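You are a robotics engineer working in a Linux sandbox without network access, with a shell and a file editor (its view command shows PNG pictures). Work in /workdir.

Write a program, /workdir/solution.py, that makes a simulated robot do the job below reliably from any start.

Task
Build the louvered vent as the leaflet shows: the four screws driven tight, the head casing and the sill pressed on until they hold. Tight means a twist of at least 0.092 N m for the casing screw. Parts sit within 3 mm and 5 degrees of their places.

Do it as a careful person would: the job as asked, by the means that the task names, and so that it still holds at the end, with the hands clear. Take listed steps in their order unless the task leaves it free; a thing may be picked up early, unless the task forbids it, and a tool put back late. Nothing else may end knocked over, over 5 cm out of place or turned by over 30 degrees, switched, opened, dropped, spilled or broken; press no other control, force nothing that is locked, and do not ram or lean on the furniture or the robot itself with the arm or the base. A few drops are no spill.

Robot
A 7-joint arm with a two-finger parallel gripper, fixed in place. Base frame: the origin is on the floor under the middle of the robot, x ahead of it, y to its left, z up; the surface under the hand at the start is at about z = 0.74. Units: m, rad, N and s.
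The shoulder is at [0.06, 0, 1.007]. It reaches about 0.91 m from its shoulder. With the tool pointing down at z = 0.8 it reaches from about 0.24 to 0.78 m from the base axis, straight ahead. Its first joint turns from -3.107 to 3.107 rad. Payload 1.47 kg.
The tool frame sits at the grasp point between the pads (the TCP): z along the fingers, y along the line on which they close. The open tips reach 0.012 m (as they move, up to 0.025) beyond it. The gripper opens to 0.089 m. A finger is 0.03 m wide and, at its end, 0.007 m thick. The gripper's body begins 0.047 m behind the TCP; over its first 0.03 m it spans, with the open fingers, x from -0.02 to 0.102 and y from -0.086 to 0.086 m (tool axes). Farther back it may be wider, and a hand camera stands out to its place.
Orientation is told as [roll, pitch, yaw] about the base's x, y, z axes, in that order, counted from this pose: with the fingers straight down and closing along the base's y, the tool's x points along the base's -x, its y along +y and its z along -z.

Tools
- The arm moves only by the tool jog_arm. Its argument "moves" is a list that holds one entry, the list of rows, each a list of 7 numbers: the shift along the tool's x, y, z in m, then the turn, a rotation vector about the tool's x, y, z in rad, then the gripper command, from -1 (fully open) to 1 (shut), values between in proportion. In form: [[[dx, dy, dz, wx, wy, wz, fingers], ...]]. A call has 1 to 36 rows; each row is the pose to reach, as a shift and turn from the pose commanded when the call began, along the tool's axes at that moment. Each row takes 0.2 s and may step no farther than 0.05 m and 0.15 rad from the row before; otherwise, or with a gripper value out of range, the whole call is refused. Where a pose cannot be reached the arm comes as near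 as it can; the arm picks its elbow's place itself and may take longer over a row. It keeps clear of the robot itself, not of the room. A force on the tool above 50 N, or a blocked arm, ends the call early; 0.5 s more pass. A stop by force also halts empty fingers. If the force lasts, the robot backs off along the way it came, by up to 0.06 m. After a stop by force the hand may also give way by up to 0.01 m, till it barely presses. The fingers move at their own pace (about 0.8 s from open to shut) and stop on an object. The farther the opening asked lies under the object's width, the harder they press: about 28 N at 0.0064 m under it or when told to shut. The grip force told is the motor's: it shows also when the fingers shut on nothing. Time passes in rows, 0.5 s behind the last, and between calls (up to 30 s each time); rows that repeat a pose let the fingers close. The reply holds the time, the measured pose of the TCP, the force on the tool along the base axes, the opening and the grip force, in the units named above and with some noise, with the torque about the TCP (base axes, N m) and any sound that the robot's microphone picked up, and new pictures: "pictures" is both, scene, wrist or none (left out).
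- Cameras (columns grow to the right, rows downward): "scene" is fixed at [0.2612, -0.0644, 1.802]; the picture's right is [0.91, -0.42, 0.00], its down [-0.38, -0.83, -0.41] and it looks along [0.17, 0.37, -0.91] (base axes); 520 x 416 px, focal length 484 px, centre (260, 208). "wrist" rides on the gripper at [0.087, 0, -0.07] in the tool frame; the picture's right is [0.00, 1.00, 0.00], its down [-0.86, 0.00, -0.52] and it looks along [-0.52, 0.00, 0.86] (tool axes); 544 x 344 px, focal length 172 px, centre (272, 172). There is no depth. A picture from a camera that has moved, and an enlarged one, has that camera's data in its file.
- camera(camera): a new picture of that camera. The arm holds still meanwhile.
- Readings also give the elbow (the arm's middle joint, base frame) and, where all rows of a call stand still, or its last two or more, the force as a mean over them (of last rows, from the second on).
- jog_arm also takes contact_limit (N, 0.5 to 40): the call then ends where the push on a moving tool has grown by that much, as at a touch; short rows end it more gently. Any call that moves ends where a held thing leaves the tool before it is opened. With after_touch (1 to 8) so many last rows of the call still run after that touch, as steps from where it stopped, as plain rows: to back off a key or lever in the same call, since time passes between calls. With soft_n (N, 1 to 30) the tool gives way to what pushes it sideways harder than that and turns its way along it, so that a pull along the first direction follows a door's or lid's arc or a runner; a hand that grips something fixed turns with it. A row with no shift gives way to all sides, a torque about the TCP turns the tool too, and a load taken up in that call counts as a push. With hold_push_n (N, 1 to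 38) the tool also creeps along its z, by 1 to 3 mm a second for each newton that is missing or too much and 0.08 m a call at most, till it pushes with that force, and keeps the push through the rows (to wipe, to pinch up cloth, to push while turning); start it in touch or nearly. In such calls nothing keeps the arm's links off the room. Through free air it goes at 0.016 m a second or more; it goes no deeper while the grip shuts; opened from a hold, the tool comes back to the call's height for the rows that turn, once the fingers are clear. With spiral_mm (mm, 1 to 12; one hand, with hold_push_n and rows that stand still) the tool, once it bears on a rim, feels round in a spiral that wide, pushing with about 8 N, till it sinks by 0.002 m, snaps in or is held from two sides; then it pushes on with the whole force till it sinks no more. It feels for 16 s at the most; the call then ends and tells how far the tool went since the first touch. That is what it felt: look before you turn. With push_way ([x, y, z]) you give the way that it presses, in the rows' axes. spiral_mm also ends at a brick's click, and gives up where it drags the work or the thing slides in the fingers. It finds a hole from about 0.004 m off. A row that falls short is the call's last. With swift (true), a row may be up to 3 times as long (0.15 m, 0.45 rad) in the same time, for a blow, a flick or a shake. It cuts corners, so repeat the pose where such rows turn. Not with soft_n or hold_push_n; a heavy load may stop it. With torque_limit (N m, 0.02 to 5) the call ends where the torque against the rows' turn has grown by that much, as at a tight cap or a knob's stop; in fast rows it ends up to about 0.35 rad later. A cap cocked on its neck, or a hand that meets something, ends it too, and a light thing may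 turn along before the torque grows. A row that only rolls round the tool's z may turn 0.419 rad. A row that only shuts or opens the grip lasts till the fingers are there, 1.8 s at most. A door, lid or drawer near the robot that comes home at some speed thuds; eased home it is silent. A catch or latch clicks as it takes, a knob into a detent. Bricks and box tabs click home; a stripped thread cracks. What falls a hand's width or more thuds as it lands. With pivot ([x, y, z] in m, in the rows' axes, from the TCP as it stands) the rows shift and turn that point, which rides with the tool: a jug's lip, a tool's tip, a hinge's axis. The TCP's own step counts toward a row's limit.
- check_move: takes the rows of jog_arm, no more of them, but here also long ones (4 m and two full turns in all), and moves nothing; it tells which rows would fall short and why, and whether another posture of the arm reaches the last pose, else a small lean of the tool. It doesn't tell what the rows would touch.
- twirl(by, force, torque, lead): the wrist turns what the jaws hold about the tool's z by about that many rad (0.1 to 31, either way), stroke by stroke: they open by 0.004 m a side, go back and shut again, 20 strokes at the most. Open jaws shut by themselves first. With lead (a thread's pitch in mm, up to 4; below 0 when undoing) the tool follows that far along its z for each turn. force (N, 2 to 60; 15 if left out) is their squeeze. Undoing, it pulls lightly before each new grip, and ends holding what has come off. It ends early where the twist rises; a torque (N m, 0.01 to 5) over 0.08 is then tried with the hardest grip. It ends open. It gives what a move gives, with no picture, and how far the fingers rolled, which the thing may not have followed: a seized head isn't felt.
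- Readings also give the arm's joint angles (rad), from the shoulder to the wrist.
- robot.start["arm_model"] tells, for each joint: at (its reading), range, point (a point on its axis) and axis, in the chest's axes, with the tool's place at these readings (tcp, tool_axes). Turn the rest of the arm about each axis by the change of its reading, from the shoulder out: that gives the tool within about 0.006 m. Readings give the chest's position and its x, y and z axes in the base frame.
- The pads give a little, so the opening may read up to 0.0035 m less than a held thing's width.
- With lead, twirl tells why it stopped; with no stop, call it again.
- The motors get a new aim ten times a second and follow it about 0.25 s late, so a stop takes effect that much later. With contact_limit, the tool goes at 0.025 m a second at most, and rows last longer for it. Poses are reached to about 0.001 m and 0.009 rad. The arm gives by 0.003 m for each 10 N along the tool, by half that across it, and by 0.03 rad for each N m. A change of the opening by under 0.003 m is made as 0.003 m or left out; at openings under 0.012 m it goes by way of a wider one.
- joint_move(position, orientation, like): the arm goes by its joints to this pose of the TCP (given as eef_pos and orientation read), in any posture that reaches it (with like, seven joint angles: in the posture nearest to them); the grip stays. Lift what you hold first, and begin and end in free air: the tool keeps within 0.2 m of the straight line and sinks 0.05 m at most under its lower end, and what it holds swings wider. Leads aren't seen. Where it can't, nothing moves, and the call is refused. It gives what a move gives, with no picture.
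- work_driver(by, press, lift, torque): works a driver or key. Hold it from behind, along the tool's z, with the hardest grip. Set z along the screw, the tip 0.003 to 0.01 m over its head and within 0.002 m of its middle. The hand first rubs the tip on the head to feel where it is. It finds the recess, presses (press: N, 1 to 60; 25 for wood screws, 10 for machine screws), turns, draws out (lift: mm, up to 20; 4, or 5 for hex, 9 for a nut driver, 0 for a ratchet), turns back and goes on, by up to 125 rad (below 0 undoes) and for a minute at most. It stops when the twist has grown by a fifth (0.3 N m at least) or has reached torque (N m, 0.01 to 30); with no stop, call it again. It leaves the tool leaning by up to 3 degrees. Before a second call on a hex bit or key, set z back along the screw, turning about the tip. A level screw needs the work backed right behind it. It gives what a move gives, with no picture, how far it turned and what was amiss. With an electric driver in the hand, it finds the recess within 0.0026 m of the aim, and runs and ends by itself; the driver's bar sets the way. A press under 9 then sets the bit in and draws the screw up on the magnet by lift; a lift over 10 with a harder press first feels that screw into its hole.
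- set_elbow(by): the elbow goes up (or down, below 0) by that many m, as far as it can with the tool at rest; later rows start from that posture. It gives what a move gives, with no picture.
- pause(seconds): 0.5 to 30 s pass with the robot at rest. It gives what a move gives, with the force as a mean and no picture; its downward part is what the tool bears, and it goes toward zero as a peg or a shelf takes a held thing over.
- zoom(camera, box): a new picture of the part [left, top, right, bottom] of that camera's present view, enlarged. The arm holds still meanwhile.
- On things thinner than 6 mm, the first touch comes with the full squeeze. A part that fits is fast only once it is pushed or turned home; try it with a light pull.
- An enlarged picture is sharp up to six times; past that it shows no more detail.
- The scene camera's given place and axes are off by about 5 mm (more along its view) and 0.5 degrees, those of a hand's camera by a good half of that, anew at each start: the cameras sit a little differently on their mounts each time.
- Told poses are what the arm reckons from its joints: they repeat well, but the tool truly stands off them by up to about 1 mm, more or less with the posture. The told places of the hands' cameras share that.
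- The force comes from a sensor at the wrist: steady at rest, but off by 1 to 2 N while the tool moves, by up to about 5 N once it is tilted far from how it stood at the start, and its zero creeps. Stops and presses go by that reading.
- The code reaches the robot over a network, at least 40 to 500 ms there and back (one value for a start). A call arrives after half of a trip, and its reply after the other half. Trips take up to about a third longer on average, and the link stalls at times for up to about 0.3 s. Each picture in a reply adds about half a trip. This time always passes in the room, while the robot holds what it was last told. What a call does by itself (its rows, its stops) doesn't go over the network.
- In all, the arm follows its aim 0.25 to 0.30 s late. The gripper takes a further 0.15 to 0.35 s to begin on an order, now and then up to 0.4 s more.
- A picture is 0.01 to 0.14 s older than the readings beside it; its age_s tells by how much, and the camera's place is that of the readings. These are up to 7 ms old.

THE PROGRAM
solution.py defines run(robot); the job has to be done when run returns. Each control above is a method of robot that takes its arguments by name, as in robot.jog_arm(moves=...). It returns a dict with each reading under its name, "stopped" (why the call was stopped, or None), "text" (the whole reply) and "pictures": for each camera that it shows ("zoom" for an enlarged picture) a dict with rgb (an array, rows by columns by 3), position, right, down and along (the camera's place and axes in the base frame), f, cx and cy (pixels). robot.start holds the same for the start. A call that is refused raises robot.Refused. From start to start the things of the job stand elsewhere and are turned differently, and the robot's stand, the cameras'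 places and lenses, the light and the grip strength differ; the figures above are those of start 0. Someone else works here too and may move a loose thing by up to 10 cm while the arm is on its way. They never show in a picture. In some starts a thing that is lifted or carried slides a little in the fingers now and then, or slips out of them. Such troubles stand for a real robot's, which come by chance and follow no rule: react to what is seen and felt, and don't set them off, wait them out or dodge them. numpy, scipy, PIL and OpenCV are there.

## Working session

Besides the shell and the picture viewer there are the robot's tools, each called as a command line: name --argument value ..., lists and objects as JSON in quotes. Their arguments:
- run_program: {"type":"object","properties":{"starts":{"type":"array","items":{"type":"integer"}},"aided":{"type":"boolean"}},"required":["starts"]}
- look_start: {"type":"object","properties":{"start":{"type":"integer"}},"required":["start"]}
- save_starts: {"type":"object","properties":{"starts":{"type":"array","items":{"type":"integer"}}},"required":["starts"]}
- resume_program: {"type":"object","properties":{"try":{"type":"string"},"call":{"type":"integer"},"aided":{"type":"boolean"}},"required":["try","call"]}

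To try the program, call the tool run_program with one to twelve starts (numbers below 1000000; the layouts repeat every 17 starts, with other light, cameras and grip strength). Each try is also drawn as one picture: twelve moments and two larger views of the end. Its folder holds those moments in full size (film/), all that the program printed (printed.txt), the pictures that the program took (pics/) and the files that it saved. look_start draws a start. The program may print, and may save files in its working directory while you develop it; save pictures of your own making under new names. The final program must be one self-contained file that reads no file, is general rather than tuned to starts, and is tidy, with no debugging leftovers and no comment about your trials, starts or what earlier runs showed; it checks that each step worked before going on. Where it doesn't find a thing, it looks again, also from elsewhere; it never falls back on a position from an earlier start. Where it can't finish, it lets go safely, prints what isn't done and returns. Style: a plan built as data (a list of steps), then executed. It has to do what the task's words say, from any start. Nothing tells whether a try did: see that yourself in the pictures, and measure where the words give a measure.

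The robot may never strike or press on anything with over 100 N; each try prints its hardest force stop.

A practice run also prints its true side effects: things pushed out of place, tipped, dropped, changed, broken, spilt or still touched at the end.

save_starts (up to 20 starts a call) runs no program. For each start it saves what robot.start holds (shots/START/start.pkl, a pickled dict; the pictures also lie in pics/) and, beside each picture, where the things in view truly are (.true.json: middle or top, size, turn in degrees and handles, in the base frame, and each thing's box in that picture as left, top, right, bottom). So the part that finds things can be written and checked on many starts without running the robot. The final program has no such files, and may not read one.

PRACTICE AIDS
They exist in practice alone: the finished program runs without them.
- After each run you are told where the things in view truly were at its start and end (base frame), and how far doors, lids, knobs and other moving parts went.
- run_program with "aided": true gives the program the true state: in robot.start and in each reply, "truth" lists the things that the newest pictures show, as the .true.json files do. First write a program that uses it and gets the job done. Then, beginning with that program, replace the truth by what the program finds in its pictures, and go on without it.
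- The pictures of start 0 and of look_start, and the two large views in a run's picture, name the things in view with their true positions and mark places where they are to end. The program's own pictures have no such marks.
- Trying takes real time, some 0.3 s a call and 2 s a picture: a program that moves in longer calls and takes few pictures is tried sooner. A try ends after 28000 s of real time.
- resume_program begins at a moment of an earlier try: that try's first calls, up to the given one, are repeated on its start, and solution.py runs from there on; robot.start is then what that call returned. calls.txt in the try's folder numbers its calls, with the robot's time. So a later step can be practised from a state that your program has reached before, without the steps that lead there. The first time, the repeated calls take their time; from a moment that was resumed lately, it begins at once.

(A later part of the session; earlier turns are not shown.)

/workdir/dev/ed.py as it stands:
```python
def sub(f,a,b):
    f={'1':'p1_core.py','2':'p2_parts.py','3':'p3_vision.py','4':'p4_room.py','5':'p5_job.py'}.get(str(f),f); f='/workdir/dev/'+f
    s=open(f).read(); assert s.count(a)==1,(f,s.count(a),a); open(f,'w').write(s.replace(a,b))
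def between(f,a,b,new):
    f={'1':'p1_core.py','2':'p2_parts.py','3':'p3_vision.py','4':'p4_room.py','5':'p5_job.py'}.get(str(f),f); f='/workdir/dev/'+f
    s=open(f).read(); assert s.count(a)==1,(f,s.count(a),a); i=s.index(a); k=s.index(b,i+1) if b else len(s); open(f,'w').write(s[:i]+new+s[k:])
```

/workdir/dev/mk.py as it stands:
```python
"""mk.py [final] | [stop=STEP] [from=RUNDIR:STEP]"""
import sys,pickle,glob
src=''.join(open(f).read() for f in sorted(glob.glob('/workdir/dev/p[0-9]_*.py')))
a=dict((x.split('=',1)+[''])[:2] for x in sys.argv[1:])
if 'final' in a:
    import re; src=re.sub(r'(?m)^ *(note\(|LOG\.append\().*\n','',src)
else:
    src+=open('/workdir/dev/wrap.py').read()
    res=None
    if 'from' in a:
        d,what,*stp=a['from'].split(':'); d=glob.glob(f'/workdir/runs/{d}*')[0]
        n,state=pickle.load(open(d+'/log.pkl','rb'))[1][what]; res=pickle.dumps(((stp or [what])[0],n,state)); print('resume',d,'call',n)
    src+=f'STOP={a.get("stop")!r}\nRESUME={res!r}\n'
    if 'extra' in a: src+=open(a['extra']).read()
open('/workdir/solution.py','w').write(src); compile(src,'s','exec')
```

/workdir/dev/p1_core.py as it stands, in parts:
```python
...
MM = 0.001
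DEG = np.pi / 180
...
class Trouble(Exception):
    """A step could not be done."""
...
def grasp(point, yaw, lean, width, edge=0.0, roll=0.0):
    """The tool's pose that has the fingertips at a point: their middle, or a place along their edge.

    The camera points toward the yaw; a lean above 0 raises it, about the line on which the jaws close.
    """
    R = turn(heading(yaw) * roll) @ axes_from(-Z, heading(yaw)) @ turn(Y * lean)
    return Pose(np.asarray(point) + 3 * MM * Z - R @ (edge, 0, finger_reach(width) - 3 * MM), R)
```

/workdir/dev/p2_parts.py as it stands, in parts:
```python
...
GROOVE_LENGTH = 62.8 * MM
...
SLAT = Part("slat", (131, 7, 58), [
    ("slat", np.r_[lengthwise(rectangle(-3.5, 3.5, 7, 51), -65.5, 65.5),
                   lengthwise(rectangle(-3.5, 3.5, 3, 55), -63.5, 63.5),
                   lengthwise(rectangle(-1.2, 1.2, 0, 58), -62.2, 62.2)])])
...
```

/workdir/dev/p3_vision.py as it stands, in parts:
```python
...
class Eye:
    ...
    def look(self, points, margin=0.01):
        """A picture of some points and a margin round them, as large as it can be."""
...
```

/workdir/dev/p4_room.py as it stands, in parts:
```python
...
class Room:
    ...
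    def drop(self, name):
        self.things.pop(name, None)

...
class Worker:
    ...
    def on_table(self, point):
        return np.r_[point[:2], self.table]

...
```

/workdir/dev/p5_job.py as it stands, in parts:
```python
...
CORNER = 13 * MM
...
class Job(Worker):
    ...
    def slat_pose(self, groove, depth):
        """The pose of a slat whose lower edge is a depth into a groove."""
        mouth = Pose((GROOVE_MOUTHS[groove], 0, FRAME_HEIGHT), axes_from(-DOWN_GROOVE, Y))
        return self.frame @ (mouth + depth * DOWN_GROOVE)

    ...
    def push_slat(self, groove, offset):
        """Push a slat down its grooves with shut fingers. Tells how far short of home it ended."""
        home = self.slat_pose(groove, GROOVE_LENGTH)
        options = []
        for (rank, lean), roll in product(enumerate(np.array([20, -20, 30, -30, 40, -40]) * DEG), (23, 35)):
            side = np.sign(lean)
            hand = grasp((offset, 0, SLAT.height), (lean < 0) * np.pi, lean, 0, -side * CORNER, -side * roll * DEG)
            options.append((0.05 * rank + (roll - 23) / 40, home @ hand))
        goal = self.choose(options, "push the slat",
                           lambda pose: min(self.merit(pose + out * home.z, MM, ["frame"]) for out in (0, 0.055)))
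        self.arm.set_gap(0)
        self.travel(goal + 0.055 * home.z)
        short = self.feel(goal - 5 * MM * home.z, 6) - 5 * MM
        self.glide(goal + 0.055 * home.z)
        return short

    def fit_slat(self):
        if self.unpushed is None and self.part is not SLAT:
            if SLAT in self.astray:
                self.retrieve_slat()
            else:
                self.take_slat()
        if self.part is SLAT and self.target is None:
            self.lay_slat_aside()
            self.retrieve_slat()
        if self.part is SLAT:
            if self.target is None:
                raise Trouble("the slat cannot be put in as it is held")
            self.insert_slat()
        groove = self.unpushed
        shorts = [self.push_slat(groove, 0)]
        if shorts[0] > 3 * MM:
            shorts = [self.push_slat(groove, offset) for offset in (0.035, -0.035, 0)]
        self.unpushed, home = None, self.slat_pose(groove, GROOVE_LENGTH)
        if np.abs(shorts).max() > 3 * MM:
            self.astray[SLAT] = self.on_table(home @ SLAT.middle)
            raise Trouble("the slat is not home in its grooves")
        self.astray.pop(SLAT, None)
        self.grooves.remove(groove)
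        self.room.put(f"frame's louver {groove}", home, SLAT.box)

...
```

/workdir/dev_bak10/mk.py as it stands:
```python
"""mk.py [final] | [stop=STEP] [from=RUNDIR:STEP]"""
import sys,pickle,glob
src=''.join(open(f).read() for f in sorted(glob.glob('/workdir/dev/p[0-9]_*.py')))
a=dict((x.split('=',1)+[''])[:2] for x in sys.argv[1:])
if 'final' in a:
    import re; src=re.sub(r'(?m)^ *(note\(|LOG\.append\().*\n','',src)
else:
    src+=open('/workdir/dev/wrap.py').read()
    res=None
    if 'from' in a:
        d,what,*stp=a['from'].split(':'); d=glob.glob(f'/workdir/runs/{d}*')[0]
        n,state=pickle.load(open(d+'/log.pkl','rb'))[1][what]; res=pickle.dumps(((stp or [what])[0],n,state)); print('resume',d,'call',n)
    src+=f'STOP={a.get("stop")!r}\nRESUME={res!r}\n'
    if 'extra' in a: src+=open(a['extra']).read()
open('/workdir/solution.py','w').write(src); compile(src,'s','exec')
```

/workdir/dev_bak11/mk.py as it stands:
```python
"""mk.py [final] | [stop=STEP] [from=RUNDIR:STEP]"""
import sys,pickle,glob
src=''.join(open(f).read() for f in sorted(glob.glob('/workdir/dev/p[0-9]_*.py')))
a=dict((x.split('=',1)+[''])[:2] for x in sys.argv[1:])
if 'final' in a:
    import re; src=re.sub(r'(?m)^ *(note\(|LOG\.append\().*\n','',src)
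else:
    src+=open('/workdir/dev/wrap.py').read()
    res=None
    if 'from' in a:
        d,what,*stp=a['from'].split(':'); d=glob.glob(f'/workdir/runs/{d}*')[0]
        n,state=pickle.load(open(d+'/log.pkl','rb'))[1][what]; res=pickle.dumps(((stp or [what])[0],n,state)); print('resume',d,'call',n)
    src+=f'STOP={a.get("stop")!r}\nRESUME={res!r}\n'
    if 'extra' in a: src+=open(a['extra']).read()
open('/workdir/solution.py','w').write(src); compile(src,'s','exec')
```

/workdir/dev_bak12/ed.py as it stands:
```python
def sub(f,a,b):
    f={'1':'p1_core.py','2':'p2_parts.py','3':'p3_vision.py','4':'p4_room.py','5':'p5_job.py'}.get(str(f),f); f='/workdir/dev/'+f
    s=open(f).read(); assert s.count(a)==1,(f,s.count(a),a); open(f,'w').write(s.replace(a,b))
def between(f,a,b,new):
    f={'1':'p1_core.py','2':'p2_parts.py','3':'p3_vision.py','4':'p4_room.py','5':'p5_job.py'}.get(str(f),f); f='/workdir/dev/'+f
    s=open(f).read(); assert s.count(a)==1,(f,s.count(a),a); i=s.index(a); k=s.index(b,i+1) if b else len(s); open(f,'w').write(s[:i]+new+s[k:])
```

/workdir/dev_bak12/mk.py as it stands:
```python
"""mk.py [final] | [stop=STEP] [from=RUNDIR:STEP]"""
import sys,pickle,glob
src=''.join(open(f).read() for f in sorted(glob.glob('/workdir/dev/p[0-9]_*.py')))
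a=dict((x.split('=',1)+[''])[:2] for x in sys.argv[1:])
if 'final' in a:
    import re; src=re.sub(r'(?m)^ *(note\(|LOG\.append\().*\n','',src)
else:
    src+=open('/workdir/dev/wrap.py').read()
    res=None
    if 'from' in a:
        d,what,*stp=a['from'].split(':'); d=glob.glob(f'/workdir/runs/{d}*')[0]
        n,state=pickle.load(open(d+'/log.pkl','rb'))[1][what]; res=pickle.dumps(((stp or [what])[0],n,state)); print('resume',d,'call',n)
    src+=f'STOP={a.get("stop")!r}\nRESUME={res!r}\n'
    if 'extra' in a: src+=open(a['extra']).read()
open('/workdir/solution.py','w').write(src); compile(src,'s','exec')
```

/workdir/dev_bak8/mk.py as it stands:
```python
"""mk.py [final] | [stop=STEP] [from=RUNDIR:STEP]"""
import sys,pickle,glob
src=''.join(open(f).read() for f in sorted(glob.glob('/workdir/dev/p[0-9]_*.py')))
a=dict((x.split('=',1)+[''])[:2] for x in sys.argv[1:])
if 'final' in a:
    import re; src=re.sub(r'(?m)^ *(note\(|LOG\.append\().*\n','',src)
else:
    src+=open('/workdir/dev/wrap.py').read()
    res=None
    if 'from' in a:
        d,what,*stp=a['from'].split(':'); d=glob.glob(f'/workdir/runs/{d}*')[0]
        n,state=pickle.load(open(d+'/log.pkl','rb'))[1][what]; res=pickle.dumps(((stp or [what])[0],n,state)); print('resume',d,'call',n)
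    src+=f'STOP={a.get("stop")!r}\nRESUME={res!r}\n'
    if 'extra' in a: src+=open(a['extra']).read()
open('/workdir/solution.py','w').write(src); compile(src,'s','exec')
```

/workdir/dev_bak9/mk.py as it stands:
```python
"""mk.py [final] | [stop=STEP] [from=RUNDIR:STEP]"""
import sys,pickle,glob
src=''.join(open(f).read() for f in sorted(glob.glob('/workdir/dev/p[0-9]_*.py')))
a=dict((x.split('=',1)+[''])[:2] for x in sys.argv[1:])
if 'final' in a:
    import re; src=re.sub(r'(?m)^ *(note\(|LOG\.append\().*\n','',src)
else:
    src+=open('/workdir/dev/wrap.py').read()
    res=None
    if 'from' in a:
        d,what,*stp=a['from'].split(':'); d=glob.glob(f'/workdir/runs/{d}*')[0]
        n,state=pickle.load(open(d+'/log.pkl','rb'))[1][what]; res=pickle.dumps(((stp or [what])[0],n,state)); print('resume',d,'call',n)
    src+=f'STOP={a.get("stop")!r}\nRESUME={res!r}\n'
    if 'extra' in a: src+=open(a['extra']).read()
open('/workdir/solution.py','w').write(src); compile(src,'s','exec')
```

```bash
cd /workdir/dev; cat wrap.py; cat x_o.py; cat x166.py; sed -n 330,520p p4_room.py; sed -n 1,68p p5_job.py
```

```text
# ======== debug wrapper (not part of the final program)
import pickle, time, copyreg, os
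np.set_printoptions(precision=1, suppress=True, linewidth=200)
LOG=[]; TXT=[]; STATE={}
def note(*a):
    TXT.append(f'[{Proxy.n}] '+' '.join(str(x) for x in a))
_print=print
def print(*a):
    a=[str(x)[:90] for x in a]
    if 'job' in STATE: SAVED[f'@{Proxy.n}']=(Proxy.n,flat_state(STATE['job']))
    note('PRINT',*a); _print(f'[{Proxy.n}]',*a)
class Proxy:
    n=0; last=None; truth=None
    def __init__(s,r): s._r=r; s.start=r.start; s.Refused=r.Refused
    def __getattr__(s,name):
        f=getattr(s._r,name)
        def call(**k):
            r=f(**k); Proxy.n+=1; Proxy.last=r
            if name in('zoom','camera'): Proxy.truth=r.get('truth')
            else:
                heard=[l for l in r['text'].split('\n') if l.startswith('heard')]
                if r.get('stopped') or heard or 'hold_push_n' in k or STATE.get('verbose'): note('   ',name,{a:b for a,b in k.items() if a not in('moves','push_way')},'stop:',(r.get('stopped') or '').replace('the force on the tool changed by as much as was asked; the commanded pose now lies on the row\'s line, as far along as the tool got','touch'),heard,'F',r.get('force'),'M',r.get('moment'),'gap',r.get('finger_gap'),'z',r['eef_pos'][2])
            return r
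        return call
def PP(p): return (p.p,p.R)
def vinfo(v): return dict(levers=v.levers,q=STATE['job'].arm.q,n=v.n,cam=PP(v.camera),told=PP(v.told),table=v.table_,hand=v.hand_,truth=v.truth)
_vi=View.__init__
def vi(s,picture,levers,errors,table,hand=()):
    _vi(s,picture,levers,errors,table,hand); s.n=Proxy.n; s.table_=table; s.hand_=hand; s.truth=Proxy.truth
    LOG.append(dict(kind='view',step=STATE.get('what'),**vinfo(s)))
View.__init__=vi
def uv(p):
    j=STATE['job']; return ((j.frame.local(p) if j.frame else p)*1000)
_fit=View.fit
def fit(s,part,pose,play,reach):
    out,share=_fit(s,part,pose,play,reach); d=pose.inv()@out
    note('   fit',part.name,'share %.2f'%share,'at',uv(out.p),'d',d.p*1000,np.degrees(turn_of(d.R)))
    LOG.append(dict(kind='fit',step=STATE.get('what'),part=part.name,pose=PP(pose),out=PP(out),play=play,reach=reach,share=share,held=STATE['job'].part is part,**vinfo(s)))
    return out,share
View.fit=fit
_search=View.search
def search(s,faces,middle,span,step,count=1,spacing=0.03):
    r=_search(s,faces,middle,span,step,count,spacing)
    note('   search',faces[0][0],[('%.2f'%a,*np.round(uv(p.p)[:2]).astype(int).tolist()) for a,p in r])
    LOG.append(dict(kind='search',step=STATE.get('what'),faces=faces,middle=middle,span=span,stepsize=step,found=[(a,PP(p)) for a,p in r],**vinfo(s)))
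    return r
View.search=search
_hole=View.hole
def hole(s,place,diameter,reach):
    r=_hole(s,place,diameter,reach)
    note('   hole',None if r is None else uv(s.at_height(r,place[2])))
    LOG.append(dict(kind='hole',step=STATE.get('what'),place=place,diameter=diameter,reach=reach,pixel=r,**vinfo(s)))
    return r
View.hole=hole
_cal=Eye.calibrate
def cal(s,*a):
    r=_cal(s,*a); note('   cal',s.errors*1000,'frame',r[0].p*1000,'%.2f'%np.degrees(r[0].yaw),'miss %.2f'%(r[1]*1000)); return r
Eye.calibrate=cal
_follow=Arm.follow
def follow(s,poses,*a,**k):
    r=_follow(s,poses,*a,**k)
    if r and 'contact_limit' not in k and 'hold_push_n' not in k:
        note('   FOLLOW',r,'q',np.round(s.q*100),'want',np.round(s.model.posture(poses[-1])*100) if s.model.posture(poses[-1]) is not None else None,'off',s.tool.gap_to(poses[-1]),s.reply['text'][:200].replace('\n',' | '))
    return r
Arm.follow=follow
_unwind=Arm.unwind
def unwind(s):
    q=s.q; t=s.reply.get('t'); _unwind(s); note('   UNWIND',q,s.q,'took',s.reply['t']-(t or 0))
Arm.unwind=unwind
_feel=Worker.feel
def feel(s,goal,*a,**k):
    r=_feel(s,goal,*a,**k); note('   feel short %.1f'%(r*1000),'tcp',uv(s.arm.tool.p),'q',s.arm.q); return r
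Worker.feel=feel
_shut=Worker.shut_on
def shut(s,part,*a):
    r=_shut(s,part,*a); note('   shut',part.name,r,'%.1f'%(s.arm.gap*1000),'tool z',np.round(s.frame.R.T@s.arm.tool.z*100)); return r
Worker.shut_on=shut
def held_truth(s,tag):
    LOG.append(dict(kind='held',tag=tag,n=Proxy.n,part=s.part.name,tool=PP(s.arm.tool),hold=PP(s.hold),step=STATE.get('what'),gap=s.arm.gap))
    pose=s.arm.tool@s.hold; c=pose@((s.part.bulk.min(0)+s.part.bulk.max(0))/2)
    ts=[t for t in Proxy.truth or [] if s.part.name.split()[-1].replace('screw','casing screw') in t['name'] and 'centre' in t]
    if ts:
        t=min(ts,key=lambda t:np.linalg.norm(c-t['centre']))
        if np.linalg.norm(c-t['centre'])<0.06: note('   TRUTH',tag,s.part.name,'d(tool)',s.arm.tool.R.T@(t['centre']-c)*1000,'tilt',t.get('tilt'),'exp %.0f'%np.degrees(np.arccos(min(1,pose.z[2]))),'dyaw %.0f'%((t['yaw']-np.degrees(pose.yaw)+45)%90-45),'gap %.1f'%(s.arm.gap*1000))
_travel=Worker.travel
def travel(s,goal):
    _travel(s,goal)
    if s.part and AIDED(): s.eye.look(s.arm.tool@s.hold@s.part.corners,0.02); held_truth(s,'refit')
Worker.travel=travel
def AIDED(): return 'truth' in STATE['robot'].start
_shut2=Worker.shut_on
def shut2(s,part,*a):
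    r=_shut2(s,part,*a)
    if r and AIDED(): s.eye.look(s.arm.tool@s.hold@part.corners,6*MM); held_truth(s,'shut')
    return r
Worker.shut_on=shut2
PARTS={k:v for k,v in list(globals().items()) if isinstance(v,Part)}
class Pk(pickle.Pickler):
    def persistent_id(s,o):
        for k,v in PARTS.items():
            if o is v: return k
        if isinstance(o,Proxy): return 'robot'
        if isinstance(o,type) and o.__name__ in globals() and o.__module__==Pose.__module__: return o.__name__
        if isinstance(o,View): return 'none'
class Un(pickle.Unpickler):
    def persistent_load(s,k): return STATE['robot'] if k=='robot' else None if k=='none' else globals()[k]
def flat_state(o):
    if isinstance(o,Part): return ('#part',[k for k,v in PARTS.items() if v is o][0])
    if isinstance(o,Proxy): return ('#robot',)
    if isinstance(o,View): return None
    if type(o).__name__ in ('Pose','Arm','Eye','Room','Job','Kinematics'):
        return ('#obj',type(o).__name__,{k:flat_state(v) for k,v in o.__dict__.items() if not(type(o).__name__=='Eye' and k=='arm') and k not in('reply','faults')})
    if isinstance(o,defaultdict): return ('#dd',[(flat_state(k),flat_state(v)) for k,v in o.items()])
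    if type(o).__name__=='Ground': return None
    if isinstance(o,dict): return ('#dict',[(flat_state(k),flat_state(v)) for k,v in o.items()])
    if isinstance(o,list): return [flat_state(v) for v in o]
    if isinstance(o,tuple): return ('#tuple',[flat_state(v) for v in o])
    return o
def unflat(o):
    if isinstance(o,list): return [unflat(v) for v in o]
    if isinstance(o,tuple):
        if o[0]=='#part': return PARTS[o[1]]
        if o[0]=='#robot': return STATE['robot']
        if o[0]=='#dd': return defaultdict(list,{unflat(k):unflat(v) for k,v in o[1]})
        if o[0]=='#dict': return {unflat(k):unflat(v) for k,v in o[1]}
        if o[0]=='#tuple': return tuple(unflat(v) for v in o[1])
        x=object.__new__(globals()[o[1]]); x.__dict__.update({k:unflat(v) for k,v in o[2].items()}); return x
    return o
SAVED={}
_carry=carry_out
def carry_out(job,step):
    STATE['job']=job; STATE['what']=step[0]
    SAVED[step[0]]=(Proxy.n,flat_state(job))
    note('==',step[0],'t',job.arm.reply.get('t'))
    if step[0]==STOP: raise SystemExit
    return _carry(job,step)
_run=run
def run(robot):
    global PLAN,Job
    robot=STATE['robot']=Proxy(robot)
    if RESUME:
        what,n,state=pickle.loads(RESUME); Proxy.n=n
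        job=unflat(state); job.faults=(Trouble,robot.Refused); job.eye.arm=job.arm; job.arm.reply={'text':'','stopped':None}; job.arm.__dict__.setdefault('sounds',[])
        PLAN=PLAN[[s[0] for s in PLAN].index(what):]
        cls=Job; job.room.put('frame',job.frame,*FRAME_BOXES)
        for k,v in EXTRA.items(): job.__dict__.setdefault(k,v)
        cls.__new__=lambda c,*a:job; cls.__init__=lambda s,*a:None
    try: _run(robot)
    except SystemExit: print('exit')
    finally:
        open('log.txt','w').write('\n'.join(TXT)+'\n'); pickle.dump((LOG,SAVED),open('log.pkl','wb'))
EXTRA={'groove_shift':0.0004,'tight':set(),'unloaded':None,'source':None,'astray':{},'tried':[],'driver_yaw':None}
_co=carry_out; _first=[True]
def carry_out(job,step):
    if _first[0]:
        _first[0]=False
        a=job.arm; a._read(STATE['robot'].start); a.aim=a.tool; a.readings=1; a.fingers=float(np.clip(1-2*a.gap/a.OPEN,-1,1)); job.part=None
        SETUP(job)
        what,action,*args=step; c=[0]
        def act(job,*a):
            c[0]+=1
            if c[0]<=SKIP: raise Trouble('skipped try')
            return action(job,*a)
        step=(what,act,*args)
    return _co(job,step)
_co=carry_out; _first=[True]
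def carry_out(job,step):
    if _first[0]:
        _first[0]=False
        a=job.arm; a._read(STATE['robot'].start); a.aim=a.tool; a.readings=1; a.fingers=float(np.clip(1-2*a.gap/a.OPEN,-1,1)); job.part=None
        SETUP(job)
        what,action,*args=step; c=[0]
        def act(job,*a):
            c[0]+=1
            if c[0]<=SKIP: raise Trouble('skipped try')
            return action(job,*a)
        step=(what,act,*args)
    return _co(job,step)
SKIP=1
def SETUP(job):
    job.leads[SCREW].clear(); job.lose(SCREW,job.arm.tool.p)
        lookout = Lookout(views, part, self.room, alike)
        pose, score = lookout.find(spot, 0.15, lambda points: self.decoys(points, alike), guesses)
        if part.faces:
            ways += part.restings(pose, self.table)
        fits = [fit_outline(views, part, way, ANYHOW, 4 * MM) for way in (pose, *ways)]
        pose, share = max(fits, key=lambda fit: fit[1] + 0.04 * fit[0].z[2])
        note("   FITS", [f"{fit[1]:.2f} {fit[0].z[2]:.1f}" for fit in fits])
        note("   SURVEY", part.name, score, share, self.frame.local(pose @ part.middle) * 1000, self.frame.R.T @ pose.R)
        LOG.append(dict(kind="fallen", n=Proxy.n, part=part.name, pose=PP(pose), spot=spot, state=flat_state(self)))
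        if score < 0.25 or part.faces and share < 0.1:
            return None
        self.note_ground(views[-1], spot, part, pose)
        return pose

    def find_astray(self, part, where, alike, guesses):
        """The pose of a part that was dropped. If it is not where it fell, the places round about are searched."""
        for offset in ring(0.18, 6):
            spot = where + offset
            for _ in range(3):
                pose = self.survey(part, spot, alike, guesses)
                if pose is None:
                    break
                spot, before = self.on_table(pose @ part.middle), spot
                if np.linalg.norm(spot - before) < 0.075:
                    self.astray[part] = spot
                    return pose
        raise Trouble(f"the {part.name} was not found again")

    def room_to_take(self, grip, gap):
        """The merit of a grip that the hand reaches along its fingers."""
        worth = 1.0
        for back in (0, 0.015, 0.04):
            if worth > 0:
                worth = min(worth, self.merit(grip - back * grip.z, gap, margin=1.5 * MM))
        return worth

    def ways_out(self, start):
        """Paths of the tool that draw the held part along its own plane, one end tipped up or not, and then up."""
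        pose = start @ self.hold
        body, paths = pose @ self.part.corners, [[start + 3 * MM * Z]]
        for way in [pose.R @ unit(way) for way in product((-1, 0, 1), [0], (-1, 0, 1)) if any(way)]:
            if way[2] > -0.2:
                paths += [[start + far * way] for far in (0.02, 0.045, 0.075, 0.11)]
            if abs(way[2]) < 0.4:
                heel = Pose(body[np.argmin(body @ (way + 0.1 * Z))])
                for tip in (turn(angle * unit(np.cross(way, Z))) for angle in (0.3, 0.55)):
                    tipped = heel @ Pose(2 * MM * Z, tip) @ heel.inv() @ start
                    paths += [[tipped, tipped + far * tip @ way] for far in (0.03, 0.07)]
        paths = [[start, *path, path[-1] + 0.075 * Z] for path in paths]
        return [path for path in paths if all(self.arm.model.posture(pose) is not None for pose in path[1:])]

    def draw_out(self, unloaded):
        """Lift the held part clear of what it lies among. A snag is not forced."""
        hand = hand_spheres(self.arm.gap)
        points = np.r_[self.hold @ self.part.grid(7 * MM), hand[:, :3]]
        radii = np.r_[np.zeros(len(points) - len(hand)), hand[:, 3]]

        def rubbing(path):
            total = 0.0
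            for first, last in pairwise(path):
                distance, angle = first.gap_to(last)
                for share in np.linspace(1, 0, 1 + int((distance + angle / 20) / 0.006), endpoint=False):
                    apart = self.room.distances(first.toward(last, share) @ points, ["litter", "leaflet"])
                    total += np.maximum(0, radii - apart).sum()
                total += distance / 2 + angle / 10
            return total

        def fresh(path):
            return all(unlike(pose, snags, 6 * MM, 0.1) for pose in path[1:])

        trail, snags, bearable = [self.arm.aim], [], np.inf
        while len(snags) < 8:
            path = min(filter(fresh, self.ways_out(trail[-1])), key=rubbing, default=None)
            if path is None or rubbing(path) > bearable:
                break
            bearable = min(bearable, rubbing(path) + 0.15)
            note("   draw out", [(self.frame.R.T @ (p.p - trail[-1].p) * 1000, round(trail[-1].gap_to(p)[1], 2)) for p in path[1:]], rubbing(path), self.arm.force - unloaded)
            for goal in path[1:]:
                strain = max(0, (self.arm.force - unloaded) @ unit(goal.p - self.arm.aim.p))
                if self.feel(goal, 3.5 + strain) > 3 * MM:
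                    snags.append(goal)
                    self.feel(trail[-1] + 0.1 * MM * Z)
                    break
                trail.append(goal)
            else:
                return
        for back in trail[-2::-1]:
            self.feel(back)
        self.let_go(self.grip_gap + 9 * MM)
        self.glide(self.arm.aim - 0.04 * self.arm.aim.z)
        raise Trouble("the part is caught where it lies")

    def gauge(self, place):
        """Touch the held part down at a pose where it will rest, to learn how far it has slid in the fingers."""
        goal = place @ self.hold.inv()
        self.glide(goal + SLIDE * Z)
        slid = self.feel(goal - 4 * MM * Z, 3, 3 * MM) - 4 * MM
        self.hold = (goal + slid * Z).inv() @ place
        self.rise(4 * MM)

    def lay_down(self, pose, gap):
        """Lower the held part toward a pose till it touches, let go, and draw the fingers back."""
        goal = pose @ self.hold.inv()
        self.travel(goal + min(SLIDE, self.part.height) * Z)
        self.feel(goal - 3 * MM * Z, 2.5, 2 * MM)
        self.let_go(gap)
        self.glide(self.arm.aim + 0.01 * Z - 0.035 * self.arm.aim.z)

    def drag(self, part, pose, normal, shifts, freedom):
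        """Slide a part with the fingertips on its upper face, to where it has more freedom.

        shifts: (cost, point of the touch, shift) to choose from.
        """
        body, down = pose @ part.grid(6 * MM), -unit(normal + Z)
        least = np.minimum(self.room_for(body, 0), 0) - 2 * MM

        def merit(option):
            touch, shift = option
            if any(np.any(self.room_for(body + share * shift, 0) < least) for share in np.linspace(0.2, 1, 5)):
                return -1.0
            worth = min(self.merit(touch + share * shift, MM, margin=2 * MM) for share in (0, 0.5, 1))
            return worth > 0 and worth * freedom(shift)

        options = []
        for (cost, point, shift), turned in product(shifts, np.arange(4) * np.pi / 2):
            touch = Pose(point - (finger_reach(0) + 3 * MM) * down, axes_from(down, heading(pose.yaw + turned)))
            options.append((cost + np.linalg.norm(shift) + 0.05 * abs(np.sin(turned)), (touch, shift)))
        touch, shift = self.choose(options, f"take or shift the {part.name}", merit)
        note("   DRAG", self.frame.R.T @ shift * 1000, merit((touch, shift)))
        self.arm.set_gap(0)
        with self.room.having("stray", pose, part.box):
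            self.travel(touch - 0.03 * touch.z)
        self.feel(touch + 8 * MM * touch.z, 2, 3 * MM)
        self.arm.move(self.arm.aim + shift, step=4 * MM, hold_push_n=4, push_way=(touch.R.T @ -normal).tolist())
        self.arm.ease_off(0.04)
        self.astray[part] = self.on_table(pose @ part.middle + shift)

    def let_go(self, gap):
        self.part = None
        self.arm.set_gap(gap)

    def rise(self, height):
        self.glide(self.arm.aim + height * Z)


# ---------------------------------------------------------------- the job

# Where to look for loose parts, in the frame's axes; the nearest to a part's usual side comes first.
STATIONS = np.array([(0, -190, 0), (300, -150, 0), (380, 30, 0), (-330, -100, 0)]) * MM
# The views that measure the frame: a place on it (mm), the camera's swing and slant (degrees), its distance (mm).
MEASURING_VIEWS = ((0, 0, 80, -10, 250), (-150, -40, 0, 0, 180), (-100, 0, 20, 30, 250), (0, 0, 0, 0, 170),
                   (100, 0, -20, 30, 250), (150, -40, 0, 0, 180), (0, 0, -80, -10, 250))
# For each loose part: the search's step and least score, and the picture's half width.
SEARCH = {CASING: (3 * MM, 0.35, 0.27), SILL: (3 * MM, 0.35, 0.22), HEAD: (3 * MM, 0.35, 0.22),
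          SCREW: (MM, 0.24, 0.125)}
# For each bar: how high above its foot the fingertips stay, how high it may ride on its pegs before it is pressed,
# the places along it (mm) to take it, the best first, and the known things of its colour.
Bar = namedtuple("Bar", "depth rides offsets alike")
BARS = {CASING: Bar(MM, 2.5 * MM, (15, 25, 5, 40, 60), ("frame's casing",)),
        SILL: Bar(10 * MM, 4 * MM, (10, 20, 0, 35, -15, 50, -35, 65, -50, -65), ("frame's louver",)),
        HEAD: Bar(3 * MM, 4 * MM, (8, 0, 20, 35, -15, 50, -35), ("frame's casing",))}
# Grips on the driver that keep its bit in the camera's view: the lean (degrees), the height and the set-back (mm).
DRIVER_GRIPS = ((-30, 195, 0), (-40, 195, 0), (-20, 195, 0), (-50, 168, 8), (-60, 138, 5))
DOWN_GROOVE = unit((-1, 0, -1))
# Offsets, in a slat's axes, at which it is tried in its grooves.
GROOVE_PROBES = np.array([(-0.3, 0, 0), (-0.3, 1.5, 0), (-2.5, 0, 0), (2.5, 0, 0), (0, -1.5, 0)]) * MM
SCREW_LEAN = 55 * DEG
TIPPING = 55 * DEG
CORNER = 13 * MM
SWEEP_TILTS = ((0, 0), (15, 0), (30, 0), (40, 0), (50, 0), (0, 15), (0, -15), (20, 15), (20, -15))
SLAT_LYING = Pose((0, SLAT.height / 2, SLAT.width / 2), turn(X * np.pi / 2))
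# A way to take a slat: the tool's pose in the slat's axes, and the opening, before and after the jaws shut.
Grip = namedtuple("Grip", "cost hand held gap width")


def usual_grips():
    """The ways to take a slat from the rack."""
    for (rank, lean), offset, level in product(enumerate((-20, 20, -10, 10, -30, 30, 40, 50)), (0, 25), (32, 38, 45)):
        hand = grasp((-offset * MM, 0, level * MM), (lean < 0) * np.pi, lean * DEG, SLAT.width)
        yield Grip(0.03 * rank + offset / 100 + (level - 32) / 25, hand, hand, SLAT.width + 9 * MM, SLAT.width)


def odd_grips():
    """The ways to take a slat that lies anyhow: by its edges, or by its faces, which the jaws may have to turn."""
    for offset, yaw, lean in product((0, 20, -20, 38, -38, 54, -54), (0, np.pi), (0, 20, -20, 40, -40, 60, -60)):
        cost, edge = abs(offset) / 200 + abs(lean) / 200, -CORNER * np.sign(lean)
        for level, roll in product((34, 44), (0, 20, -20)):
            point = np.array([offset, 0, level - abs(lean) / 6]) * MM
            held, pinch = grasp(point, yaw, lean * DEG, SLAT.width, edge), Pose((0, 0, (level + 58) / 2 * MM))
            hand = pinch @ Pose(R=turn(X * roll * DEG)) @ pinch.inv() @ held
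            yield Grip(cost + (level - 34) / 50 + abs(roll) / 80, hand, held, (16 + abs(roll) / 2) * MM, SLAT.width)
        for depth, roll in product((-4, 1), (0, 15, -15)):
            width, point = SLAT.height * np.cos(roll * DEG), np.array([offset, 0, depth - abs(roll) / 2]) * MM
            hand = SLAT_LYING.inv() @ grasp(point, yaw, lean * DEG, width, edge, roll * DEG)
            yield Grip(0.3 + cost + depth / 40 + abs(lean) / 200 + abs(roll) / 50, hand, hand, width + 9 * MM, width)


class Job(Worker):
    def __init__(self, robot):
        super().__init__(robot)
        self.tries = 0
        self.frame = self.rack = self.driver = self.driver_yaw = None
        self.sightings = []
        self.slots, self.grooves = list(range(9)), [*range(1, 9), 0]
        self.target = self.unpushed = self.unloaded = None
        self.holes, self.heads, self.tight = {}, {}, set()
        self.groove_shift = 0.4 * MM

    # ---- getting to know the place

    def find_frame(self):
```

```bash
cd /workdir/dev; cp -r /workdir/dev /workdir/dev_bak13; cat > e_.py <<'EOF'
exec(open('ed.py').read())
sub(5,'''        """Push a slat down its grooves with shut fingers. Tells how far short of home it ended."""
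        home = self.slat_pose(groove, GROOVE_LENGTH)
        options = []
        for (rank, lean), roll in product(enumerate(np.array([20, -20, 30, -30, 40, -40]) * DEG), (23, 35)):
            side = np.sign(lean)
            hand = grasp((offset, 0, SLAT.height), (lean < 0) * np.pi, lean, 0, -side * CORNER, -side * roll * DEG)
            options.append((0.05 * rank + (roll - 23) / 40, home @ hand))
''','''        """Push a slat down its grooves with shut fingers, near an offset from its middle. Tells what is left to go."""
        home = self.slat_pose(groove, GROOVE_LENGTH)
        options = []
        for (rank, lean), roll, share in product(enumerate((20, -20, 30, -30, 40, -40)), (23, 35), (1, 0.5, 0)):
            side, point = np.sign(lean), (share * offset, 0, SLAT.height)
            hand = grasp(point, (lean < 0) * np.pi, lean * DEG, 0, -side * CORNER, -side * roll * DEG)
            options.append((0.05 * rank + (roll - 23) / 40 + 2 * (1 - share), home @ hand))
''')
sub(5,'''        groove = self.unpushed
        shorts = [self.push_slat(groove, 0)]
        if shorts[0] > 3 * MM:
            shorts = [self.push_slat(groove, offset) for offset in (0.035, -0.035, 0)]
        self.unpushed, home = None, self.slat_pose(groove, GROOVE_LENGTH)
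        if np.abs(shorts).max() > 3 * MM:
            self.astray[SLAT] = self.on_table(home @ SLAT.middle)
            raise Trouble("the slat is not home in its grooves")
        self.astray.pop(SLAT, None)
''','''        groove, self.unpushed = self.unpushed, None
        home = self.slat_pose(groove, GROOVE_LENGTH)
        self.astray[SLAT] = self.on_table(home @ SLAT.middle)
        shorts = [self.push_slat(groove, 0)]
        if shorts[0] > 3 * MM:
            shorts = [self.push_slat(groove, offset) for offset in (0.035, -0.035, 0)]
        if np.abs(shorts).max() > 3 * MM:
            raise Trouble("the slat is not home in its grooves")
        del self.astray[SLAT]
''')
EOF
python3 e_.py; python3 mk.py "stop=slat 9"; awk 'length>120' p5_job.py | grep -v "note(\|LOG"
```

```text
(no output)
```

run_program --starts '[216]' --aided false

```text
start 216: the program ran to its end; ended at 403 s after 194 calls; force stops 0; side effects: none; picture: runs/124_start216/film.png
truly, at the start (base frame, m): louver slat middle [0.161, 0.373, 0.774], turned 45.0 degrees; louver slat middle [0.181, 0.393, 0.774], turned 45.0 degrees; louver slat middle [0.201, 0.413, 0.774], turned 45.0 degrees; louver slat middle [0.221, 0.433, 0.774], turned 45.0 degrees; louver slat middle [0.241, 0.452, 0.774], turned 45.0 degrees; louver slat middle [0.26, 0.472, 0.774], turned 45.0 degrees; louver slat middle [0.28, 0.492, 0.774], turned 45.0 degrees; louver slat middle [0.3, 0.512, 0.774], turned 45.0 degrees; louver slat middle [0.32, 0.532, 0.774], turned 45.0 degrees; side casing middle [0.302, 0.157, 0.746], turned -45.0 degrees; side casing middle [0.439, 0.146, 0.746], turned -42.0 degrees; head casing middle [0.587, -0.011, 0.755], turned -49.0 degrees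; dark sill middle [0.643, -0.035, 0.753], turned -45.0 degrees
truly, at the end (base frame, m): louver slat middle [0.161, 0.373, 0.774], turned 45.0 degrees; louver slat middle [0.577, 0.208, 0.767], turned 135.0 degrees; louver slat middle [0.557, 0.227, 0.767], turned -45.0 degrees; louver slat middle [0.538, 0.248, 0.767], turned -45.0 degrees; louver slat middle [0.518, 0.267, 0.767], turned -45.0 degrees; louver slat middle [0.498, 0.287, 0.767], turned -45.0 degrees; louver slat middle [0.478, 0.307, 0.767], turned -45.0 degrees; louver slat middle [0.458, 0.326, 0.767], turned -45.0 degrees; louver slat middle [0.439, 0.346, 0.767], turned -45.0 degrees; side casing middle [0.302, 0.157, 0.746], turned -45.0 degrees; side casing middle [0.439, 0.146, 0.746], turned -42.0 degrees; head casing middle [0.587, -0.011, 0.755], turned -49.0 degrees; dark sill middle [0.643, -0.035, 0.753], turned -45.0 degrees; casing screw middle [0.613, 0.113, 0.743], turned 97.0 degrees; way bar (green end pushed in: it drives in; red: o middle [0.698, 0.141, 0.848], slid to 0.005 (shut -0.005, open 0.005); electric cross screwdriver middle [0.7, 0.144, 0.899], turned -37.0 degrees
truly, parts that move: way bar (green end pushed in: it drives in; red: o slides from -5 (shut) to 5 (open) mm: 5 at the start, 5 to 5 on the way, 5 at the end
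[194] exit
```

```bash
cd /workdir; sed -n '/== slat 7/,$p' runs/124_start216/log.txt | cut -c1-220; paste <(sed -n 160,195p runs/123_start216/calls.txt) <(sed -n 160,195p runs/124_start216/calls.txt)
```

```text
[159] == slat 7 t 316.7
[163]    feel short 0.2 tcp [-291.8 -120.8   60.8] q [1.  0.1 0.2 2.5 0.6 0.5 1.4]
[164]    shut slat True 6.8 tool z [-34.   0. -94.]
[168]    feel short 0.1 tcp [129.9  -7.2  72.9] q [ 0.3  0.7 -0.3  1.7  1.   1.3  2. ]
[174]     jog_arm {'contact_limit': 6} stop: stopped in row 2: touch [] F [0.4, -0.1, 1.3] M [-0.02, 0.08, 0.04] gap 0.0 z 0.8131
[174]    feel short 6.3 tcp [116.7   0.9  73.6] q [ 0.5  0.4 -0.3  2.   1.2  0.7  1.8]
[175] == slat 8 t 352.3
[181]    feel short -0.7 tcp [-306.2 -148.1   65.9] q [ 1.1  0.2  0.3  2.2 -0.4  0.9 -0.6]
[182]    shut slat True 6.8 tool z [ 34.  -0. -94.]
[187]    feel short 0.3 tcp [165.3  -7.2  81.5] q [ 0.3  0.8 -0.4  1.6  1.   1.4  2. ]
[193]     jog_arm {'contact_limit': 6} stop: stopped in row 2: touch [] F [0.4, 0.2, 1.2] M [-0.04, 0.05, 0.02] gap 0.0 z 0.813
[193]    feel short 6.1 tcp [144.4   1.   73.5] q [ 0.5  0.5 -0.4  2.   1.2  0.8  1.7]
[194] == slat 9 t 403.0
[194] PRINT exit
160 317.4 s jog_arm	160 318.0 s jog_arm
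161 318.2 s jog_arm	161 323.8 s jog_arm
162 320.1 s jog_arm	162 324.7 s jog_arm
163 321.4 s jog_arm	163 326.6 s jog_arm
164 322.5 s jog_arm	164 328.1 s jog_arm
165 328.1 s jog_arm	165 329.3 s jog_arm
166 329.1 s jog_arm	166 335.1 s jog_arm
167 331.7 s jog_arm	167 336.1 s jog_arm
168 333.5 s jog_arm	168 339.4 s jog_arm
169 334.5 s jog_arm	169 341.1 s jog_arm
170 335.8 s jog_arm	170 342.0 s jog_arm
171 338.1 s jog_arm	171 343.3 s jog_arm
172 339.7 s jog_arm	172 346.2 s jog_arm
173 343.0 s jog_arm	173 347.7 s jog_arm
174 344.1 s jog_arm	174 351.2 s jog_arm
175 345.6 s jog_arm	175 352.3 s jog_arm
176 352.0 s jog_arm	176 353.8 s jog_arm
177 357.7 s jog_arm	177 360.2 s jog_arm
178 359.0 s jog_arm	178 365.9 s jog_arm
179 359.9 s jog_arm	179 367.2 s jog_arm
180 361.9 s jog_arm	180 368.1 s jog_arm
181 363.4 s jog_arm	181 370.0 s jog_arm
182 364.5 s jog_arm	182 371.5 s jog_arm
183 371.4 s jog_arm	183 372.6 s jog_arm
184 376.8 s jog_arm	184 380.1 s jog_arm
185 377.8 s jog_arm	185 386.2 s jog_arm
186 379.8 s jog_arm	186 387.3 s jog_arm
187 380.8 s jog_arm	187 389.6 s jog_arm
188 382.8 s jog_arm	188 390.9 s jog_arm
189 384.1 s jog_arm	189 392.6 s jog_arm
190 386.3 s jog_arm	190 394.7 s jog_arm
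191 387.4 s jog_arm	191 396.9 s jog_arm
192 389.9 s jog_arm	192 398.5 s jog_arm
193 390.9 s jog_arm	193 401.9 s jog_arm
194 393.5 s jog_arm	194 403.0 s jog_arm
195 394.8 s jog_arm	
```

```bash
cd /workdir/dev; cp x_o.py x216.py; cat >> x216.py <<'EOF'
SKIP=0
def SETUP(job):
    job.grooves=[8,0]; job.room.drop("frame's louver 8"); job.unpushed=8; job.target=(8,0.018)
    job.eye.look(job.slat_pose(8,0.03)@SLAT.corners,0.03)
EOF
python3 mk.py "from=124_start216:slat 9:slat 8" "stop=measure the frame once more" extra=x216.py
```

```text
resume /workdir/runs/124_start216 call 194
```

resume_program --try "123_start216" --call 188

```text
start 216: the program crashed; ended at 383 s after 1 calls; force stops 0; side effects: vent slat1 is still touched; picture: runs/125_start216/film.png
truly, at the start (base frame, m): louver slat middle [0.161, 0.373, 0.774], turned 45.0 degrees; louver slat middle [0.181, 0.393, 0.774], turned 45.0 degrees; louver slat middle [0.201, 0.413, 0.774], turned 45.0 degrees; louver slat middle [0.221, 0.433, 0.774], turned 45.0 degrees; louver slat middle [0.241, 0.452, 0.774], turned 45.0 degrees; louver slat middle [0.26, 0.472, 0.774], turned 45.0 degrees; louver slat middle [0.28, 0.492, 0.774], turned 45.0 degrees; louver slat middle [0.3, 0.512, 0.774], turned 45.0 degrees; louver slat middle [0.32, 0.532, 0.774], turned 45.0 degrees; side casing middle [0.302, 0.157, 0.746], turned -45.0 degrees; side casing middle [0.439, 0.146, 0.746], turned -42.0 degrees; head casing middle [0.587, -0.011, 0.755], turned -49.0 degrees; dark sill middle [0.643, -0.035, 0.753], turned -45.0 degrees
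truly, at the end (base frame, m): louver slat middle [0.161, 0.373, 0.774], turned 45.0 degrees; louver slat middle [0.589, 0.182, 0.797], turned 132.0 degrees; louver slat middle [0.557, 0.227, 0.767], turned -45.0 degrees; louver slat middle [0.537, 0.247, 0.767], turned -45.0 degrees; louver slat middle [0.518, 0.267, 0.767], turned -45.0 degrees; louver slat middle [0.498, 0.287, 0.767], turned -45.0 degrees; louver slat middle [0.478, 0.306, 0.767], turned -45.0 degrees; louver slat middle [0.458, 0.326, 0.767], turned -45.0 degrees; louver slat middle [0.438, 0.346, 0.767], turned -45.0 degrees; side casing middle [0.439, 0.146, 0.746], turned -42.0 degrees; head casing middle [0.587, -0.011, 0.755], turned -49.0 degrees; dark sill middle [0.643, -0.035, 0.753], turned -45.0 degrees; casing screw middle [0.613, 0.113, 0.743], turned 97.0 degrees; electric cross screwdriver middle [0.7, 0.144, 0.899], turned -37.0 degrees; tool block middle [0.735, 0.12, 0.775], turned -37.0 degrees; cross screwdriver middle [0.768, 0.095, 0.841], turned -37.0 degrees
Traceback (most recent call last):
  File "solution.py", line 2695, in run
    try: _run(robot)
         ~~~~^^^^^^^
  File "solution.py", line 2541, in run
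    if not carry_out(job, step):
           ~~~~~~~~~^^^^^^^^^^^
  File "solution.py", line 2707, in carry_out
    SETUP(job)
    ~~~~~^^^^^
  File "solution.py", line 2718, in SETUP
    job.eye.look(job.slat_pose(8,0.03)@SLAT.corners,0.03)
    ~~~~~~~~~~~~^^^^^^^^^^^^^^^^^^^^^^^^^^^^^^^^^^^^^^^^^
  File "solution.py", line 887, in look
    return self._view(self.arm.robot.zoom(camera="wrist", box=box)["pictures"]["zoom"])
           ~~~~~~~~~~^^^^^^^^^^^^^^^^^^^^^^^^^^^^^^^^^^^^^^^^^^^^^^^^^^^^^^^^^^^^^^^^^^
  File "solution.py", line 869, in _view
    return View(picture, self._levers(), self.errors, self.table, hand)
  File "solution.py", line 2577, in vi
    LOG.append(dict(kind='view',step=STATE.get('what'),**vinfo(s)))
                                                         ~~~~~^^^
  File "solution.py", line 2573, in vinfo
    def vinfo(v): return dict(levers=v.levers,q=STATE['job'].arm.q,n=v.n,cam=PP(v.camera),told=PP(v.told),table=v.table_,hand=v.hand_,truth=v.truth)
                                                ~~~~~^^^^^^^
KeyError: 'job'
```

```bash
cd /workdir/dev; sed -i "s/^def SETUP(job):/def SETUP(job):\n    STATE['job']=job/" x216.py; python3 mk.py "from=124_start216:slat 9:slat 8" "stop=measure the frame once more" extra=x216.py
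```

```text
resume /workdir/runs/124_start216 call 194
```

resume_program --try "123_start216" --call 188

```text
start 216: the program ran to its end; ended at 1026 s after 220 calls; force stops 0; side effects: none; picture: runs/126_start216/film.png
truly, at the start (base frame, m): louver slat middle [0.161, 0.373, 0.774], turned 45.0 degrees; louver slat middle [0.181, 0.393, 0.774], turned 45.0 degrees; louver slat middle [0.201, 0.413, 0.774], turned 45.0 degrees; louver slat middle [0.221, 0.433, 0.774], turned 45.0 degrees; louver slat middle [0.241, 0.452, 0.774], turned 45.0 degrees; louver slat middle [0.26, 0.472, 0.774], turned 45.0 degrees; louver slat middle [0.28, 0.492, 0.774], turned 45.0 degrees; louver slat middle [0.3, 0.512, 0.774], turned 45.0 degrees; louver slat middle [0.32, 0.532, 0.774], turned 45.0 degrees; side casing middle [0.302, 0.157, 0.746], turned -45.0 degrees; side casing middle [0.439, 0.146, 0.746], turned -42.0 degrees; head casing middle [0.587, -0.011, 0.755], turned -49.0 degrees; dark sill middle [0.643, -0.035, 0.753], turned -45.0 degrees
truly, at the end (base frame, m): louver slat middle [0.161, 0.373, 0.774], turned 45.0 degrees; louver slat middle [0.216, 0.496, 0.769], turned -56.0 degrees; louver slat middle [0.559, 0.228, 0.767], turned -45.0 degrees; louver slat middle [0.538, 0.247, 0.767], turned -45.0 degrees; louver slat middle [0.519, 0.267, 0.767], turned -45.0 degrees; louver slat middle [0.499, 0.286, 0.767], turned -45.0 degrees; louver slat middle [0.479, 0.306, 0.767], turned -45.0 degrees; louver slat middle [0.459, 0.325, 0.767], turned -45.0 degrees; louver slat middle [0.439, 0.345, 0.767], turned -45.0 degrees; side casing middle [0.302, 0.157, 0.746], turned -45.0 degrees; side casing middle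 [0.439, 0.146, 0.746], turned -42.0 degrees; head casing middle [0.587, -0.011, 0.755], turned -49.0 degrees; dark sill middle [0.643, -0.035, 0.753], turned -45.0 degrees; vent frame middle [0.499, 0.286, 0.769], turned -45.0 degrees
truly, parts that move: electric cross screwdriver shaft turns from 0 (shut) to 360 (open) degrees: -0 at the start, -0 to 0.4 on the way, 0.4 at the end; way bar (green end pushed in: it drives in; red: o slides from -5 (shut) to 5 (open) mm: 5 at the start, 5 to 5 on the way, 5 at the end
[202] slat 8: the arm was stopped on its way: stopped in row 3: the held thing left the tool; th
[230] slat 8: the slat slipped out of the fingers
[274] slat 8: the arm was stopped on its way: fell short
[297] slat 8: the slat slipped out of the fingers
[343] slat 8: the slat slipped out of the fingers
[403] slat 8: the slat does not go into its grooves
[404] slat 8: there is no room for the hand
[405] slat 8: there is no room for the hand
[406] slat 8: there is no room for the hand
[407] slat 8: there is no room for the hand
[414] Not done: slat 8, slat 9, measure the frame once more, far side casing, check the far side casing, n
```

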